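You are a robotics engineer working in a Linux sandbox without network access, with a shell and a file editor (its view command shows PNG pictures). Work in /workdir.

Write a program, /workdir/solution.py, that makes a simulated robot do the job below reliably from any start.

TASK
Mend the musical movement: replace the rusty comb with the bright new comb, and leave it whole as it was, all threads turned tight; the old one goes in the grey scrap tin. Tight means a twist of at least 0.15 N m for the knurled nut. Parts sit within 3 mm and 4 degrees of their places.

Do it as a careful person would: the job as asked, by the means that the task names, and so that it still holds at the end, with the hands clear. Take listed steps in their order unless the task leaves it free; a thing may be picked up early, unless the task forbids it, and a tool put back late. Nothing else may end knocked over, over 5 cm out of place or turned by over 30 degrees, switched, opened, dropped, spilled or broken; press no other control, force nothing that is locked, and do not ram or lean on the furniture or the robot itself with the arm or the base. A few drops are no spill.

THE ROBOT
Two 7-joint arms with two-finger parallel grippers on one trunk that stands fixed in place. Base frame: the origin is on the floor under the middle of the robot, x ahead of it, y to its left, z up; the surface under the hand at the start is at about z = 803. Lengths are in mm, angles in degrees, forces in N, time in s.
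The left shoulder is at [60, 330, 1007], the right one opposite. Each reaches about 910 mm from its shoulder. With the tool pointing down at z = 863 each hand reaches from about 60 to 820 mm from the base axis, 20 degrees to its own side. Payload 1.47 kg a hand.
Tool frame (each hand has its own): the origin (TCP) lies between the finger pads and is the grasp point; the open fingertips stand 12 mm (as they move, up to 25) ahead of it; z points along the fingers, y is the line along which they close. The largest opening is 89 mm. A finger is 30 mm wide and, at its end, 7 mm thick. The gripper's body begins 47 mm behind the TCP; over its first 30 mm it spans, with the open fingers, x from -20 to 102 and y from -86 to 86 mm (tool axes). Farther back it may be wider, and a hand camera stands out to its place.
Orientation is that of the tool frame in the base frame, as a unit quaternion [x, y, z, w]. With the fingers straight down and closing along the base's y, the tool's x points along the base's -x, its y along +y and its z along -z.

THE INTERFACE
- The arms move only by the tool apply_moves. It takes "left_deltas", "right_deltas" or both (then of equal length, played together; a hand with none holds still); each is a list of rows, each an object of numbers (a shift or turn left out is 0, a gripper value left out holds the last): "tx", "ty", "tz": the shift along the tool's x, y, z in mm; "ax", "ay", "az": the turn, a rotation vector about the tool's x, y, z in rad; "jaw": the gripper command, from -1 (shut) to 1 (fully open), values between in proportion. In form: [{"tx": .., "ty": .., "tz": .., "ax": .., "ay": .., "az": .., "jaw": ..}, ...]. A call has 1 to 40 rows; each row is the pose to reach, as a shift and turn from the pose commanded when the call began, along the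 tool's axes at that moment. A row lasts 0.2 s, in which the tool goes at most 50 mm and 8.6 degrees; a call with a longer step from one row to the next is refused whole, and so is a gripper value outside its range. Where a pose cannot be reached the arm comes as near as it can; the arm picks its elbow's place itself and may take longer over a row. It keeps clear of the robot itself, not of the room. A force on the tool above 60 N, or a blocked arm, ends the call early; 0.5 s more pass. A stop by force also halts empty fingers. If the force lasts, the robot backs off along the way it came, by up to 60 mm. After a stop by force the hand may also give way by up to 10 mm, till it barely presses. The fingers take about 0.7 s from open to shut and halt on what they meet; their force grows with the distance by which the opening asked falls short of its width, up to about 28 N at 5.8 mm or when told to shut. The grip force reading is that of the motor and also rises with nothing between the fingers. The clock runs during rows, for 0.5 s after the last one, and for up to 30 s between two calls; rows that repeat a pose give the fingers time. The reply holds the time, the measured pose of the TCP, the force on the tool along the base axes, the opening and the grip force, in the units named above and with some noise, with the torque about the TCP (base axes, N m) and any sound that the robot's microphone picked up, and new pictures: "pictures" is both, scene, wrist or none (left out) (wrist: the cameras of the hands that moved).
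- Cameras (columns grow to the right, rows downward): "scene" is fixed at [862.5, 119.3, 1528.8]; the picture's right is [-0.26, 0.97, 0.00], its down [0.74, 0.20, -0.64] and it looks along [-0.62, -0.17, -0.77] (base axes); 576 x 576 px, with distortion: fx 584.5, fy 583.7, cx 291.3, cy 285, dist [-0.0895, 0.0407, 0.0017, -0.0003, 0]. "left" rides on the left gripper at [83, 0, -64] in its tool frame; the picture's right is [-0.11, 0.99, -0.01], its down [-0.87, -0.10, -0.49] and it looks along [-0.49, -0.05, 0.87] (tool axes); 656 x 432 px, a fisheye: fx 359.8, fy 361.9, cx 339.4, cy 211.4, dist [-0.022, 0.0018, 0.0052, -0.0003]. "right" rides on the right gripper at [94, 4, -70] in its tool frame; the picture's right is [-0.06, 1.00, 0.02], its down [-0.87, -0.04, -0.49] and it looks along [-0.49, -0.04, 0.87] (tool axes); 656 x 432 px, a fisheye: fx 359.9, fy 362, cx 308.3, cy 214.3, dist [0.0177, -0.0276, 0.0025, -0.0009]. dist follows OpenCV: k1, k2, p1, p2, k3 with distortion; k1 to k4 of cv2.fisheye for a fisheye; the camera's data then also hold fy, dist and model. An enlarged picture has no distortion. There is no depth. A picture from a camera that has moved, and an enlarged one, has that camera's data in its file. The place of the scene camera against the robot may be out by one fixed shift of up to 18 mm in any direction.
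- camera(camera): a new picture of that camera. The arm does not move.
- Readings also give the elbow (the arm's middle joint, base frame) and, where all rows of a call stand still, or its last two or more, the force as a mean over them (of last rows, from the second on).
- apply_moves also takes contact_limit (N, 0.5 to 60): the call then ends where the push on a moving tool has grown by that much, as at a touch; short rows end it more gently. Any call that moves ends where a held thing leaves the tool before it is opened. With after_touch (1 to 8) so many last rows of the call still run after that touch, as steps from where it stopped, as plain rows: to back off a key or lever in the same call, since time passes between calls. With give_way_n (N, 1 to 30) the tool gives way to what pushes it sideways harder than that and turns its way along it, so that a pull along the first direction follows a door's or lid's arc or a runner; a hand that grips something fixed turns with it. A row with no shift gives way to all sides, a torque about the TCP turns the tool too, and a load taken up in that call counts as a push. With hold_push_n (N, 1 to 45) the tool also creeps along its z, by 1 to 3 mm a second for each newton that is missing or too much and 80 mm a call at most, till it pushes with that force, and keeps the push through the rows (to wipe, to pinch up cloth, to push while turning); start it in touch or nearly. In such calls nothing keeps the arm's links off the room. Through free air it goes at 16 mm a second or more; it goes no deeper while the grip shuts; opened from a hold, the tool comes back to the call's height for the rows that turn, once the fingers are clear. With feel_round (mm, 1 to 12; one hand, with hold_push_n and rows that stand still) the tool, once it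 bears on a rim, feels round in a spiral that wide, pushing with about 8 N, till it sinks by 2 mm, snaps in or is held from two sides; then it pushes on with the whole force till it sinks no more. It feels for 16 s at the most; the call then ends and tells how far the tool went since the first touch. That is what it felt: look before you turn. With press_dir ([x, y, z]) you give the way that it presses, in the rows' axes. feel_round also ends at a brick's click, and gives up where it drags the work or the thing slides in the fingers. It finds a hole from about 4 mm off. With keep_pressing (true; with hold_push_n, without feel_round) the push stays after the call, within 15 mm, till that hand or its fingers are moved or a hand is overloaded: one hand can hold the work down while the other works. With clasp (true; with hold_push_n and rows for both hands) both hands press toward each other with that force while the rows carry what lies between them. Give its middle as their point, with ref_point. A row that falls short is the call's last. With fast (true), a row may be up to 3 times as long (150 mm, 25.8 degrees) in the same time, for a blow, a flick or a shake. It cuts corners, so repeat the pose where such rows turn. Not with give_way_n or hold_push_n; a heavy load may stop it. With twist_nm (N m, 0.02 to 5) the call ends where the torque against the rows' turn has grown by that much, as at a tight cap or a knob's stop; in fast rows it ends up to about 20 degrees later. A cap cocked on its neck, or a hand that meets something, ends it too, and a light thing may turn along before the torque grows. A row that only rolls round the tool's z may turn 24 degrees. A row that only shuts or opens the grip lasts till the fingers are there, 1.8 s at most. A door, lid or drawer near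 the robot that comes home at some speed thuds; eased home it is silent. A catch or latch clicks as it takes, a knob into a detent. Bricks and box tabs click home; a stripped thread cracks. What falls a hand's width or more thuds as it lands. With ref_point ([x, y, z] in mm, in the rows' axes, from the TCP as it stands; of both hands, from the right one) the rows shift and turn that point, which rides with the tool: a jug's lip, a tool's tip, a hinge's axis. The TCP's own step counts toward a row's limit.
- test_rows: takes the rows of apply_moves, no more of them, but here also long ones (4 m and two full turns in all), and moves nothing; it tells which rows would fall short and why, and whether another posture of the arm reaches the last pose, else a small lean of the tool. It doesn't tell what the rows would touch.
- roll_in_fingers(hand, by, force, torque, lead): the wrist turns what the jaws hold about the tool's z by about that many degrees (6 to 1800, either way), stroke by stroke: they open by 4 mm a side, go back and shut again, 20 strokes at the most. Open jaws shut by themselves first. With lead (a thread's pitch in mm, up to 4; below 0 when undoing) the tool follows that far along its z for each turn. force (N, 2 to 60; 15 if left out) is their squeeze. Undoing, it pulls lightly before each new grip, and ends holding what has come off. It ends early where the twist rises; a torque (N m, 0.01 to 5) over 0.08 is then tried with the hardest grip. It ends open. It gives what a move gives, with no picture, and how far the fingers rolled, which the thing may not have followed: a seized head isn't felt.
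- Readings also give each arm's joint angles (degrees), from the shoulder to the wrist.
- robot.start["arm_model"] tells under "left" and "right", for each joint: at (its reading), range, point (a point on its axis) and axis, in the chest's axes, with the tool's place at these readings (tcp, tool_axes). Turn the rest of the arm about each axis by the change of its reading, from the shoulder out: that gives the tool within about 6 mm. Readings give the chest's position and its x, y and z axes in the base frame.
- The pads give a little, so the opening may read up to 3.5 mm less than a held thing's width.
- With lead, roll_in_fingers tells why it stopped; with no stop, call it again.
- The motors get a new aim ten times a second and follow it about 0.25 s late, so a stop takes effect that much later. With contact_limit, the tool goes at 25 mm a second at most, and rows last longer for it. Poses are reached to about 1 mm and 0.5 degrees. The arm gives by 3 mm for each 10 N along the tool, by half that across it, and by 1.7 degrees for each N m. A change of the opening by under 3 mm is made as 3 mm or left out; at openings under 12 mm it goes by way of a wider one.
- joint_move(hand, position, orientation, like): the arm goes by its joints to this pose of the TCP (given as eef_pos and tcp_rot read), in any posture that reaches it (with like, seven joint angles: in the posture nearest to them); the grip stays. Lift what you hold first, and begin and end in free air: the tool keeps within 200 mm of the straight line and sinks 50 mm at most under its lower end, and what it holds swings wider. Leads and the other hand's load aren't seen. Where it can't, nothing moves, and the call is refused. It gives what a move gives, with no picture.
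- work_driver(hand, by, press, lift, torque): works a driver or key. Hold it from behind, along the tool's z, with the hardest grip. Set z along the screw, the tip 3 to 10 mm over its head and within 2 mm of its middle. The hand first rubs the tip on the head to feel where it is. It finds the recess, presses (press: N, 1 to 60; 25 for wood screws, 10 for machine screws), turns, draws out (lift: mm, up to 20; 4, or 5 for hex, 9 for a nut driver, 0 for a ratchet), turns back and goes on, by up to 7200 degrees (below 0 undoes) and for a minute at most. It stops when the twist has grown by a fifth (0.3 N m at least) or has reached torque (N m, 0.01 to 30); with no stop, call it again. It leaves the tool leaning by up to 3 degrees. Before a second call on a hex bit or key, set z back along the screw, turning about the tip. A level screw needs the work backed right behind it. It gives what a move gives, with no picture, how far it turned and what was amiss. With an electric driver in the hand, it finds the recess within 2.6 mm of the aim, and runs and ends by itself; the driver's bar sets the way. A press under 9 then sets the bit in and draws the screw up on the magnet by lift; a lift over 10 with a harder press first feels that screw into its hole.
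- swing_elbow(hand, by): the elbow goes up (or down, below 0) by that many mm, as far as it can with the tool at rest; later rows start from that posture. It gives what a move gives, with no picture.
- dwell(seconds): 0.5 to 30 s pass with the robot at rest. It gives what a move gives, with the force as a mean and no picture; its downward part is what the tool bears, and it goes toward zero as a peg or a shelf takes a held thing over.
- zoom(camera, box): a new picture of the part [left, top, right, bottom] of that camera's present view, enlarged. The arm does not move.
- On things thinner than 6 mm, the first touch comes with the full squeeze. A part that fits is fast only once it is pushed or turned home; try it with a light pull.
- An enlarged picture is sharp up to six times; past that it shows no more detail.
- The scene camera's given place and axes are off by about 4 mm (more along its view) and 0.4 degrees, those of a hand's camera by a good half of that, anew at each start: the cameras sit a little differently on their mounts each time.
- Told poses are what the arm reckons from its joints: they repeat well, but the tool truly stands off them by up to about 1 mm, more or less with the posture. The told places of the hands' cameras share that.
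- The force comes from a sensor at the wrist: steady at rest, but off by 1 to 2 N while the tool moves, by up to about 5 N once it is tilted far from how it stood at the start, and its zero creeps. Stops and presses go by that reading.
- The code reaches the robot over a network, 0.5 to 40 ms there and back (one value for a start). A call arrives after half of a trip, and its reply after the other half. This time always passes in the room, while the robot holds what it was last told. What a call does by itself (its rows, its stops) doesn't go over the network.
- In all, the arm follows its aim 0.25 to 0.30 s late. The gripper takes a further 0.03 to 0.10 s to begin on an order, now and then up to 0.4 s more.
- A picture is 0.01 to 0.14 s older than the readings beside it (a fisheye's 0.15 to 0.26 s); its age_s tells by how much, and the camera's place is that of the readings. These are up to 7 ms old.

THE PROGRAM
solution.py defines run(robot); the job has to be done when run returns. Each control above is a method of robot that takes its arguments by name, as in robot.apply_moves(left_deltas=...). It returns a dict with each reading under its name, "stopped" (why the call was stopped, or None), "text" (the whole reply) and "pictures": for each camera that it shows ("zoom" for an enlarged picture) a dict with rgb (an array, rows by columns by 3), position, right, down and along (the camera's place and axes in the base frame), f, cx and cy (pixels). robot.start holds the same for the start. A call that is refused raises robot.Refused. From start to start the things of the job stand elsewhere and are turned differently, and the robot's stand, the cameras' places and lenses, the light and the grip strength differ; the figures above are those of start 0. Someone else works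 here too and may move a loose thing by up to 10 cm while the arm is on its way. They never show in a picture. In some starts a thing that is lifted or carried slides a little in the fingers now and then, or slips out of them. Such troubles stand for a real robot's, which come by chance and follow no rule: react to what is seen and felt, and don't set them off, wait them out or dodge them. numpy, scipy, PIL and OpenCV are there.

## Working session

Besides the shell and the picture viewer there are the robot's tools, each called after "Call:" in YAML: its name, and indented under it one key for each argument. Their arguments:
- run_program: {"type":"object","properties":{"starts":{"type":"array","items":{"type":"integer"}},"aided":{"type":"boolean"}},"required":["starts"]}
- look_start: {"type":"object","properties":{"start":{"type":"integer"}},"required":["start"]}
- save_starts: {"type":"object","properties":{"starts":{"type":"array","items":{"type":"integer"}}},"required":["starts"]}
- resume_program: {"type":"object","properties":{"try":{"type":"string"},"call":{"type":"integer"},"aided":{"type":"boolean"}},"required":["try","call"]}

Start 0 reads:
time: 0.0
left_eef_pos: [354.6, 165.3, 1144.3]
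left_tcp_rot: [0.002, 1.0, 0.001, 0.0]
left_contact_force: [0.0, -0.2, 0.0]
left_moment: [0.03, 0.0, 0.0]
left_opening: 88.8
left_grip_force: 0.1
left_joint angles: [65.7, -28.7, -25.2, 111.4, -11.9, 94.9, -138.0]
left_elbow: [39.9, 428.9, 1286.9]
right_eef_pos: [415.7, -203.9, 1083.8]
right_tcp_rot: [0.001, 1.0, 0.0, 0.0]
right_contact_force: [0.0, 0.1, 0.0]
right_moment: [-0.01, 0.01, 0.0]
right_opening: 88.8
right_grip_force: 0.1
right_joint angles: [91.3, -38.3, -50.6, 115.7, -28.6, 90.8, -132.8]
right_elbow: [104.1, -484.1, 1257.9]
chest position: [-0.0, -0.1, 1007.1]
chest axes: [[1.0, 0.0001, 0.0], [-0.0001, 1.0, 0.0], [0.0, 0.0, 1.0]]
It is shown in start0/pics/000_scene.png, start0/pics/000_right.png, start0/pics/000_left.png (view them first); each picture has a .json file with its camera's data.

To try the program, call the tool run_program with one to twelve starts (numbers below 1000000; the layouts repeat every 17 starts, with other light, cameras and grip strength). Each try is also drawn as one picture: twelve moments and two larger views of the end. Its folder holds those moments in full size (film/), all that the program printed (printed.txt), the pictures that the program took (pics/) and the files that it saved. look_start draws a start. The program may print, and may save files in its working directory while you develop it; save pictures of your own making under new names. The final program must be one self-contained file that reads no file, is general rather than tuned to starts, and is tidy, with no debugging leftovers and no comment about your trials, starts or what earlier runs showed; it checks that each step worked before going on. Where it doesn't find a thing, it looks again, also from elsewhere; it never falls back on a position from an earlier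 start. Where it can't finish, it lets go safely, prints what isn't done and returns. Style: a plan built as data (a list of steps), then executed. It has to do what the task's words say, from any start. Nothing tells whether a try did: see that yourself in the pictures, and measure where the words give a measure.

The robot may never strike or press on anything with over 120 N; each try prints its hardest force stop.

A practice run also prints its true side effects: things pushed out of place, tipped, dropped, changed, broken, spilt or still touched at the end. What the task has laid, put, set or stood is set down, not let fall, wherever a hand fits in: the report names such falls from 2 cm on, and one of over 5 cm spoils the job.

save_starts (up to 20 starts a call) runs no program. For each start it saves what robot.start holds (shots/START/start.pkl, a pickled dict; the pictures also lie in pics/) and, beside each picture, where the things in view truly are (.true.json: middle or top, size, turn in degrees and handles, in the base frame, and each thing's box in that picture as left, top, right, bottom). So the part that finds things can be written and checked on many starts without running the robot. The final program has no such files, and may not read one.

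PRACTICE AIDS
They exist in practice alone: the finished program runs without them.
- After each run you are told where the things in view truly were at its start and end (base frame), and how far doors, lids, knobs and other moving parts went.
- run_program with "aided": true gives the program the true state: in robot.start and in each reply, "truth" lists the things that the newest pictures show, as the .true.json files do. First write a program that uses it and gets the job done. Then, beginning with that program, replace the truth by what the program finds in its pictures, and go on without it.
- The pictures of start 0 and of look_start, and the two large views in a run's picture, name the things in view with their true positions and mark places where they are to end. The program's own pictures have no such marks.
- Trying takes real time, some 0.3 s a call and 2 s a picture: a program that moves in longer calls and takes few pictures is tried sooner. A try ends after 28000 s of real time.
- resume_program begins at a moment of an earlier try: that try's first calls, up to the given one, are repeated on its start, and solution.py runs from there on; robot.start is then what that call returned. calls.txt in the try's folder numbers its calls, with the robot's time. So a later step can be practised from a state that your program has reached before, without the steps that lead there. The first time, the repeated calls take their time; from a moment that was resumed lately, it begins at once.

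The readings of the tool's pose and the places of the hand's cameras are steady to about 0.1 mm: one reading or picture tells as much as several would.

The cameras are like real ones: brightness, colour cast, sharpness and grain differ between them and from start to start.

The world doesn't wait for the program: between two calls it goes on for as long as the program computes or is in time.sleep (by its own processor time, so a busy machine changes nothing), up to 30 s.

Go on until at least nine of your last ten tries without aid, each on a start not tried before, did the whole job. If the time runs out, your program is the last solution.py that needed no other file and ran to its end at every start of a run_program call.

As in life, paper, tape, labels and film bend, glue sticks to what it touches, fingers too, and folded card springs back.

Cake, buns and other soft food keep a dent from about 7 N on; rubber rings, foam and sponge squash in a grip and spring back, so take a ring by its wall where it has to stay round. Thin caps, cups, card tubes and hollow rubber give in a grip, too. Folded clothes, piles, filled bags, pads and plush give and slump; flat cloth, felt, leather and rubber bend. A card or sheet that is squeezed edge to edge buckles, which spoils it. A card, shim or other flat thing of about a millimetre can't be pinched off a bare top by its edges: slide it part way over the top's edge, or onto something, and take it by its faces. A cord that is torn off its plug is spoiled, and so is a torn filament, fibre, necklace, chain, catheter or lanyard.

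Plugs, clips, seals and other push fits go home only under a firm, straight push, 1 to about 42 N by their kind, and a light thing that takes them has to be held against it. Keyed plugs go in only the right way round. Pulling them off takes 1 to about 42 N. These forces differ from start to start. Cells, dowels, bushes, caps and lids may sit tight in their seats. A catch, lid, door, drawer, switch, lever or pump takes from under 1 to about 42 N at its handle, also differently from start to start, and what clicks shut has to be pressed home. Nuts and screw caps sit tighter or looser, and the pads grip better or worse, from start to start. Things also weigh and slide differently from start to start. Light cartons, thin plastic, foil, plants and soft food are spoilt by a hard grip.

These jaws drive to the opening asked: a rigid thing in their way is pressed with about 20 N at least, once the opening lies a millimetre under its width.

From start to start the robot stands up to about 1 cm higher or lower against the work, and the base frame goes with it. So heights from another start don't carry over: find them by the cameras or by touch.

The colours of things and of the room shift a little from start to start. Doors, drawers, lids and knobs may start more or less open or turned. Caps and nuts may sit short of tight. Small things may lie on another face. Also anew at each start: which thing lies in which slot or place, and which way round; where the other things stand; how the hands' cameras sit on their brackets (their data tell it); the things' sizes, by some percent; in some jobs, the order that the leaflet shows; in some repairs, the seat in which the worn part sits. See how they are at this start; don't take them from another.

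View /workdir/start0/pics/000_scene.png

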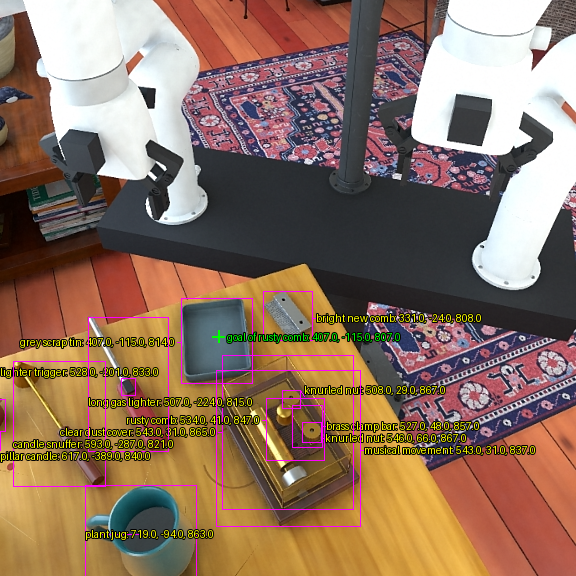

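View /workdir/start0/pics/000_right.png

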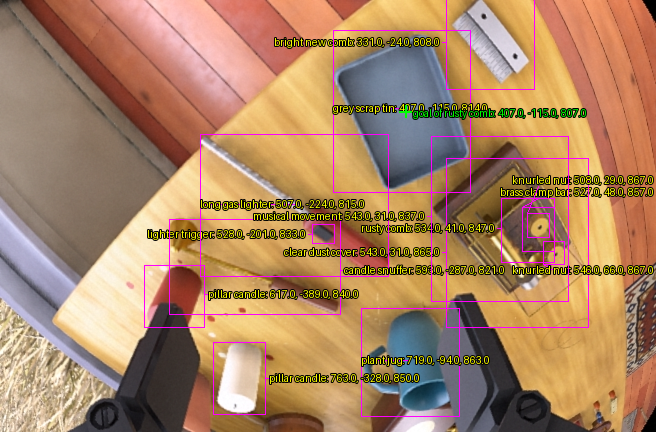

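View /workdir/start0/pics/000_left.png

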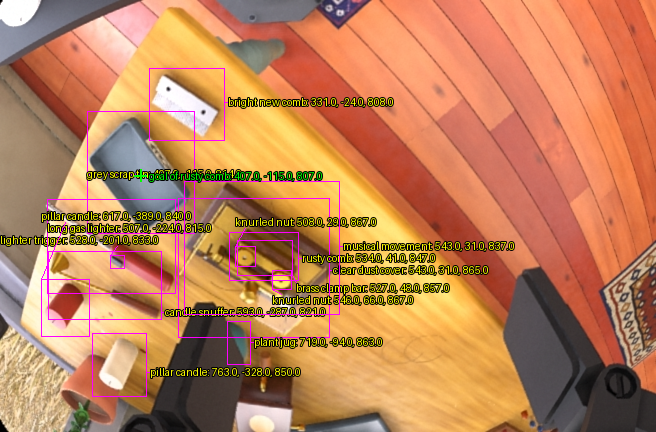

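```bash
cd /workdir; ls -laR . | head -50; for f in start0/pics/*.json; do echo $f; cat $f; echo; done; nproc; free -g; python3 -c "import cv2,scipy,numpy;print(cv2.__version__,scipy.__version__,numpy.__version__)"
```

```text
.:
total 16
drwxr-xr-x  4 agent agent 4096 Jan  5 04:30 .
drwxr-xr-x 22 root  root  4096 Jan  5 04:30 ..
drwxr-xr-x  2 agent agent 4096 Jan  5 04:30 pics
drwxr-xr-x  3 agent agent 4096 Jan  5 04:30 start0

./pics:
total 8
drwxr-xr-x 2 agent agent 4096 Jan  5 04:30 .
drwxr-xr-x 4 agent agent 4096 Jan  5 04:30 ..

./start0:
total 12
drwxr-xr-x 3 agent agent 4096 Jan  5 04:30 .
drwxr-xr-x 4 agent agent 4096 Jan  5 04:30 ..
drwxr-xr-x 2 agent agent 4096 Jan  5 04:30 pics

./start0/pics:
total 1408
drwxr-xr-x 2 agent agent   4096 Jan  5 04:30 .
drwxr-xr-x 3 agent agent   4096 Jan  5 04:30 ..
-rw-r--r-- 1 agent agent    272 Jan  1  1970 000_left.json
-rw-r--r-- 1 agent agent 436652 Jan  1  1970 000_left.png
-rw-r--r-- 1 agent agent    276 Jan  1  1970 000_right.json
-rw-r--r-- 1 agent agent 450100 Jan  1  1970 000_right.png
-rw-r--r-- 1 agent agent    273 Jan  1  1970 000_scene.json
-rw-r--r-- 1 agent agent 528855 Jan  1  1970 000_scene.png
start0/pics/000_left.json
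{"position": [271.7, 166.0, 1207.3], "right": [0.1162, 0.9931, 0.0129], "down": [0.8667, -0.1078, 0.487], "along": [0.4851, -0.0453, -0.8733], "f": 359.8, "cx": 339.4, "cy": 211.4, "fy": 361.9, "dist": [-0.022, 0.0018, 0.0052, -0.0003], "model": "fisheye", "age_s": 0.201}
start0/pics/000_right.json
{"position": [320.5, -200.5, 1155.5], "right": [0.0576, 0.9982, -0.0195], "down": [0.8684, -0.0405, 0.4943], "along": [0.4926, -0.0454, -0.8691], "f": 359.9, "cx": 308.3, "cy": 214.3, "fy": 362.0, "dist": [0.0177, -0.0276, 0.0025, -0.0009], "model": "fisheye", "age_s": 0.207}
start0/pics/000_scene.json
{"position": [862.5, 119.3, 1528.8], "right": [-0.2586, 0.966, 0.0], "down": [0.7399, 0.198, -0.6429], "along": [-0.6211, -0.1662, -0.7659], "f": 584.5, "cx": 291.3, "cy": 285.0, "fy": 583.7, "dist": [-0.0895, 0.0407, 0.0017, -0.0003, 0], "model": "radial", "age_s": 0.052}
2
               total        used        free      shared  buff/cache   available
Mem:               3           0           3           0           0           3
Swap:              0           0           0
4.12.0 1.16.1 2.3.5
```

Call:
save_starts:
  starts: [0,1,2,3,4,5,6,7,8,9,10,11,12,13,14,15,16]

```text
shots/0: start.pkl, pics/000_scene.true.json, pics/000_right.true.json, pics/000_left.true.json
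shots/1: start.pkl, pics/000_scene.true.json, pics/000_right.true.json, pics/000_left.true.json
shots/2: start.pkl, pics/000_scene.true.json, pics/000_right.true.json, pics/000_left.true.json
shots/3: start.pkl, pics/000_scene.true.json, pics/000_right.true.json, pics/000_left.true.json
shots/4: start.pkl, pics/000_scene.true.json, pics/000_right.true.json, pics/000_left.true.json
shots/5: start.pkl, pics/000_scene.true.json, pics/000_right.true.json, pics/000_left.true.json
shots/6: start.pkl, pics/000_scene.true.json, pics/000_right.true.json, pics/000_left.true.json
shots/7: start.pkl, pics/000_scene.true.json, pics/000_right.true.json, pics/000_left.true.json
shots/8: start.pkl, pics/000_scene.true.json, pics/000_right.true.json, pics/000_left.true.json
shots/9: start.pkl, pics/000_scene.true.json, pics/000_right.true.json, pics/000_left.true.json
shots/10: start.pkl, pics/000_scene.true.json, pics/000_right.true.json, pics/000_left.true.json
shots/11: start.pkl, pics/000_scene.true.json, pics/000_right.true.json, pics/000_left.true.json
shots/12: start.pkl, pics/000_scene.true.json, pics/000_right.true.json, pics/000_left.true.json
shots/13: start.pkl, pics/000_scene.true.json, pics/000_right.true.json, pics/000_left.true.json
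shots/14: start.pkl, pics/000_scene.true.json, pics/000_right.true.json, pics/000_left.true.json
shots/15: start.pkl, pics/000_scene.true.json, pics/000_right.true.json, pics/000_left.true.json
shots/16: start.pkl, pics/000_scene.true.json, pics/000_right.true.json, pics/000_left.true.json
```

```bash
cd /workdir; ls shots/0 shots/0/pics; cat shots/0/pics/000_scene.true.json; echo; python3 -c "
import pickle
s=pickle.load(open('shots/0/start.pkl','rb'))
for k,v in s.items():
    if k=='pictures':
        for c,p in v.items(): print(c,{a:(b if a!='rgb' else b.shape) for a,b in p.items()})
    else: print(k,v)
"
```

```text
shots/0:
pics
start.pkl

shots/0/pics:
000_left.json
000_left.png
000_left.true.json
000_right.json
000_right.png
000_right.true.json
000_scene.json
000_scene.png
000_scene.true.json
{"time_s": 0.0, "things": [{"name": "bright new comb", "centre": [331.0, -24.0, 808.0], "size": [83.0, 41.0, 11.0], "yaw": -134.0, "tilt": 0, "foot_top_z": [803.0, 814.0], "box": [263, 291, 312, 340]}, {"name": "brass clamp bar", "centre": [527.0, 48.0, 857.0], "size": [76.0, 15.0, 8.0], "yaw": -136.0, "tilt": 0, "foot_top_z": [853.0, 861.0], "box": [292, 405, 322, 447]}, {"name": "clear dust cover", "centre": [543.0, 31.0, 865.0], "size": [160.0, 94.0, 82.0], "yaw": -136.0, "tilt": 0, "foot_top_z": [825.0, 906.0], "box": [222, 355, 353, 509]}, {"name": "knurled nut", "centre": [546.0, 66.0, 867.0], "size": [23.0, 23.0, 13.0], "yaw": -136.0, "tilt": 0, "foot_top_z": [860.0, 874.0], "box": [302, 422, 321, 442]}, {"name": "knurled nut", "centre": [508.0, 29.0, 867.0], "size": [23.0, 23.0, 13.0], "yaw": -136.0, "tilt": 0, "foot_top_z": [860.0, 874.0], "box": [282, 390, 300, 408]}, {"name": "rusty comb", "centre": [534.0, 41.0, 847.0], "size": [83.0, 41.0, 11.0], "yaw": -136.0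, "tilt": 0, "foot_top_z": [842.0, 853.0], "box": [266, 398, 324, 460]}, {"name": "scrap tin", "top": [407.0, -115.0, 807.0], "size": [129.0, 92.0], "yaw": -156.0}, {"name": "lighter trigger", "centre": [528.0, -201.0, 833.0], "handles": [[528.0, -201.0, 836.0]], "moves": "slides", "axis": [0.0, 0.0, -1.0], "now": -0.0, "shut_open": [0.0, 3.0], "box": [121, 378, 135, 395]}, {"name": "grey scrap tin", "centre": [407.0, -115.0, 814.0], "size": [134.0, 98.0, 22.0], "yaw": -156.0, "tilt": 0, "foot_top_z": [803.0, 825.0], "box": [181, 298, 252, 383]}, {"name": "long gas lighter", "centre": [507.0, -224.0, 815.0], "size": [253.0, 30.0, 24.0], "yaw": -132.0, "tilt": 0, "foot_top_z": [803.0, 827.0], "handles": [[563.0, -162.0, 815.0]], "box": [88, 317, 168, 451]}, {"name": "candle snuffer", "centre": [593.0, -287.0, 821.0], "size": [235.0, 39.0, 38.0], "yaw": -123.0, "tilt": 0, "foot_top_z": [802.0, 841.0], "handles": [[632.0, -227.0, 813.0]], "box": [13, 361, 105, 486]}, {"name": "pillar candle", "centre": [617.0, -389.0, 840.0], "size": [52.0, 52.0, 75.0], "yaw": -149.0, "tilt": 0, "foot_top_z": [803.0, 878.0], "box": [-5, 399, 5, 431]}, {"name": "musical movement", "centre": [543.0, 31.0, 837.0], "size": [186.0, 118.0, 68.0], "yaw": -136.0, "tilt": 0, "foot_top_z": [803.0, 871.0], "box": [216, 370, 360, 526]}, {"name": "plant jug", "centre": [719.0, -94.0, 863.0], "size": [124.0, 82.0, 121.0], "yaw": -83.0, "tilt": 0, "foot_top_z": [803.0, 923.0], "box": [85, 485, 196, 582]}, {"name": "pillar candle", "centre": [763.0, -328.0, 850.0], "size": [53.0, 53.0, 94.0], "yaw": -136.0, "tilt": 0, "foot_top_z": [803.0, 897.0]}]}
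stopped None
text time: 0.0
left_eef_pos: [354.6, 165.3, 1144.3]
left_tcp_rot: [0.002, 1.0, 0.001, 0.0]
left_contact_force: [0.0, -0.2, 0.0]
left_moment: [0.03, 0.0, 0.0]
left_opening: 88.8
left_grip_force: 0.1
left_joint angles: [65.7, -28.7, -25.2, 111.4, -11.9, 94.9, -138.0]
left_elbow: [39.9, 428.9, 1286.9]
right_eef_pos: [415.7, -203.9, 1083.8]
right_tcp_rot: [0.001, 1.0, 0.0, 0.0]
right_contact_force: [0.0, 0.1, 0.0]
right_moment: [-0.01, 0.01, 0.0]
right_opening: 88.8
right_grip_force: 0.1
right_joint angles: [91.3, -38.3, -50.6, 115.7, -28.6, 90.8, -132.8]
right_elbow: [104.1, -484.1, 1257.9]
chest position: [-0.0, -0.1, 1007.1]
chest axes: [[1.0, 0.0001, 0.0], [-0.0001, 1.0, 0.0], [0.0, 0.0, 1.0]]
time 0.0
left_eef_pos [354.6, 165.3, 1144.3]
left_tcp_rot [0.002, 1.0, 0.001, 0.0]
left_contact_force [0.0, -0.2, 0.0]
left_moment [0.03, 0.0, 0.0]
left_opening 88.8
left_grip_force 0.1
left_joint angles [65.7, -28.7, -25.2, 111.4, -11.9, 94.9, -138.0]
left_elbow [39.9, 428.9, 1286.9]
right_eef_pos [415.7, -203.9, 1083.8]
right_tcp_rot [0.001, 1.0, 0.0, 0.0]
right_contact_force [0.0, 0.1, 0.0]
right_moment [-0.01, 0.01, 0.0]
right_opening 88.8
right_grip_force 0.1
right_joint angles [91.3, -38.3, -50.6, 115.7, -28.6, 90.8, -132.8]
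right_elbow [104.1, -484.1, 1257.9]
chest position [-0.0, -0.1, 1007.1]
chest axes [[1.0, 0.0001, 0.0], [-0.0001, 1.0, 0.0], [0.0, 0.0, 1.0]]
scene {'position': array([ 862.5,  119.3, 1528.8]), 'right': array([-0.2586,  0.966 ,  0.    ]), 'down': array([ 0.7399,  0.198 , -0.6429]), 'along': array([-0.6211, -0.1662, -0.7659]), 'f': 584.5, 'cx': 291.3, 'cy': 285.0, 'fy': 583.7, 'dist': array([-0.0895,  0.0407,  0.0017, -0.0003,  0.    ]), 'model': 'radial', 'age_s': 0.052, 'rgb': (576, 576, 3)}
right {'position': array([ 320.5, -200.5, 1155.5]), 'right': array([ 0.0576,  0.9982, -0.0195]), 'down': array([ 0.8684, -0.0405,  0.4943]), 'along': array([ 0.4926, -0.0454, -0.8691]), 'f': 359.9, 'cx': 308.3, 'cy': 214.3, 'fy': 362.0, 'dist': array([ 0.0177, -0.0276,  0.0025, -0.0009]), 'model': 'fisheye', 'age_s': 0.207, 'rgb': (432, 656, 3)}
left {'position': array([ 271.7,  166. , 1207.3]), 'right': array([0.1162, 0.9931, 0.0129]), 'down': array([ 0.8667, -0.1078,  0.487 ]), 'along': array([ 0.4851, -0.0453, -0.8733]), 'f': 359.8, 'cx': 339.4, 'cy': 211.4, 'fy': 361.9, 'dist': array([-0.022 ,  0.0018,  0.0052, -0.0003]), 'model': 'fisheye', 'age_s': 0.201, 'rgb': (432, 656, 3)}
arm_model {'left': {'at': [65.73, -28.67, -25.2, 111.36, -11.93, 94.89, -137.98], 'range': [[-175.0, 175.0], [-116.0, 118.0], [-175.0, 175.0], [-3.0, 181.0], [-175.0, 175.0], [-95.0, 178.0], [-175.0, 175.0]], 'point': [[60.0, 330.0, 0.0], [60.0, 330.0, 0.0], [2.2, 458.1, 257.1], [39.7, 429.3, 279.9], [298.2, 215.8, 384.4], [298.2, 215.8, 384.4], [354.5, 164.9, 287.4]], 'axis': [[0.0, 0.0, -1.0], [0.9116, 0.4111, 0.0], [0.1972, -0.4373, -0.8774], [0.6713, 0.7125, -0.2042], [-0.7372, 0.6703, -0.0846], [0.6726, 0.74, 0.0018], [-0.0007, -0.0018, 1.0]], 'slides': [False, False, False, False, False, False, False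], 'tcp': [354.6, 165.1, 137.6], 'tool_axes': [[-1.0, 0.0043, -0.0007], [0.0043, 1.0, 0.0018], [0.0007, 0.0018, -1.0]]}, 'right': {'at': [91.26, -38.28, -50.62, 115.65, -28.65, 90.81, -132.82], 'range': [[-175.0, 175.0], [-116.0, 118.0], [-175.0, 175.0], [-3.0, 181.0], [-175.0, 175.0], [-95.0, 178.0], [-175.0, 175.0]], 'point': [[60.0, -330.0, 0.0], [60.0, -330.0, 0.0], [64.0, -511.5, 230.0], [104.0, -484.4, 250.6], [363.7, -259.6, 323.6], [363.7, -259.6, 323.6], [415.5, -204.0, 226.6]], 'axis': [[0.0, 0.0, 1.0], [-0.9998, -0.0219, 0.0], [0.0136, -0.6193, 0.785], [-0.6476, 0.5928, 0.4788], [0.6809, 0.7322, 0.0144], [-0.7323, 0.681, -0.0007], [0.0006, -0.0003, -1.0]], 'slides': [False, False, False, False, False, False, False], 'tcp': [415.6, -204.1, 76.8], 'tool_axes': [[-1.0, 0.0017, -0.0006], [0.0017, 1.0, -0.0003], [0.0006, -0.0003, -1.0]]}}
```

```bash
cd /workdir; mkdir -p dev; python3 -c "
import cv2,numpy as np
ims=[cv2.imread(f'shots/{i}/pics/000_scene.png') for i in range(17)]
for i,im in enumerate(ims): cv2.putText(im,str(i),(5,30),0,1,(0,255,255),2)
ims.append(np.zeros_like(ims[0]))
cv2.imwrite('dev/m1.png',np.vstack([np.hstack(ims[r*3:r*3+3]) for r in range(3)]))
cv2.imwrite('dev/m2.png',np.vstack([np.hstack(ims[9+r*3:9+r*3+3]) for r in range(3)]))
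"
```

```text
(no output)
```

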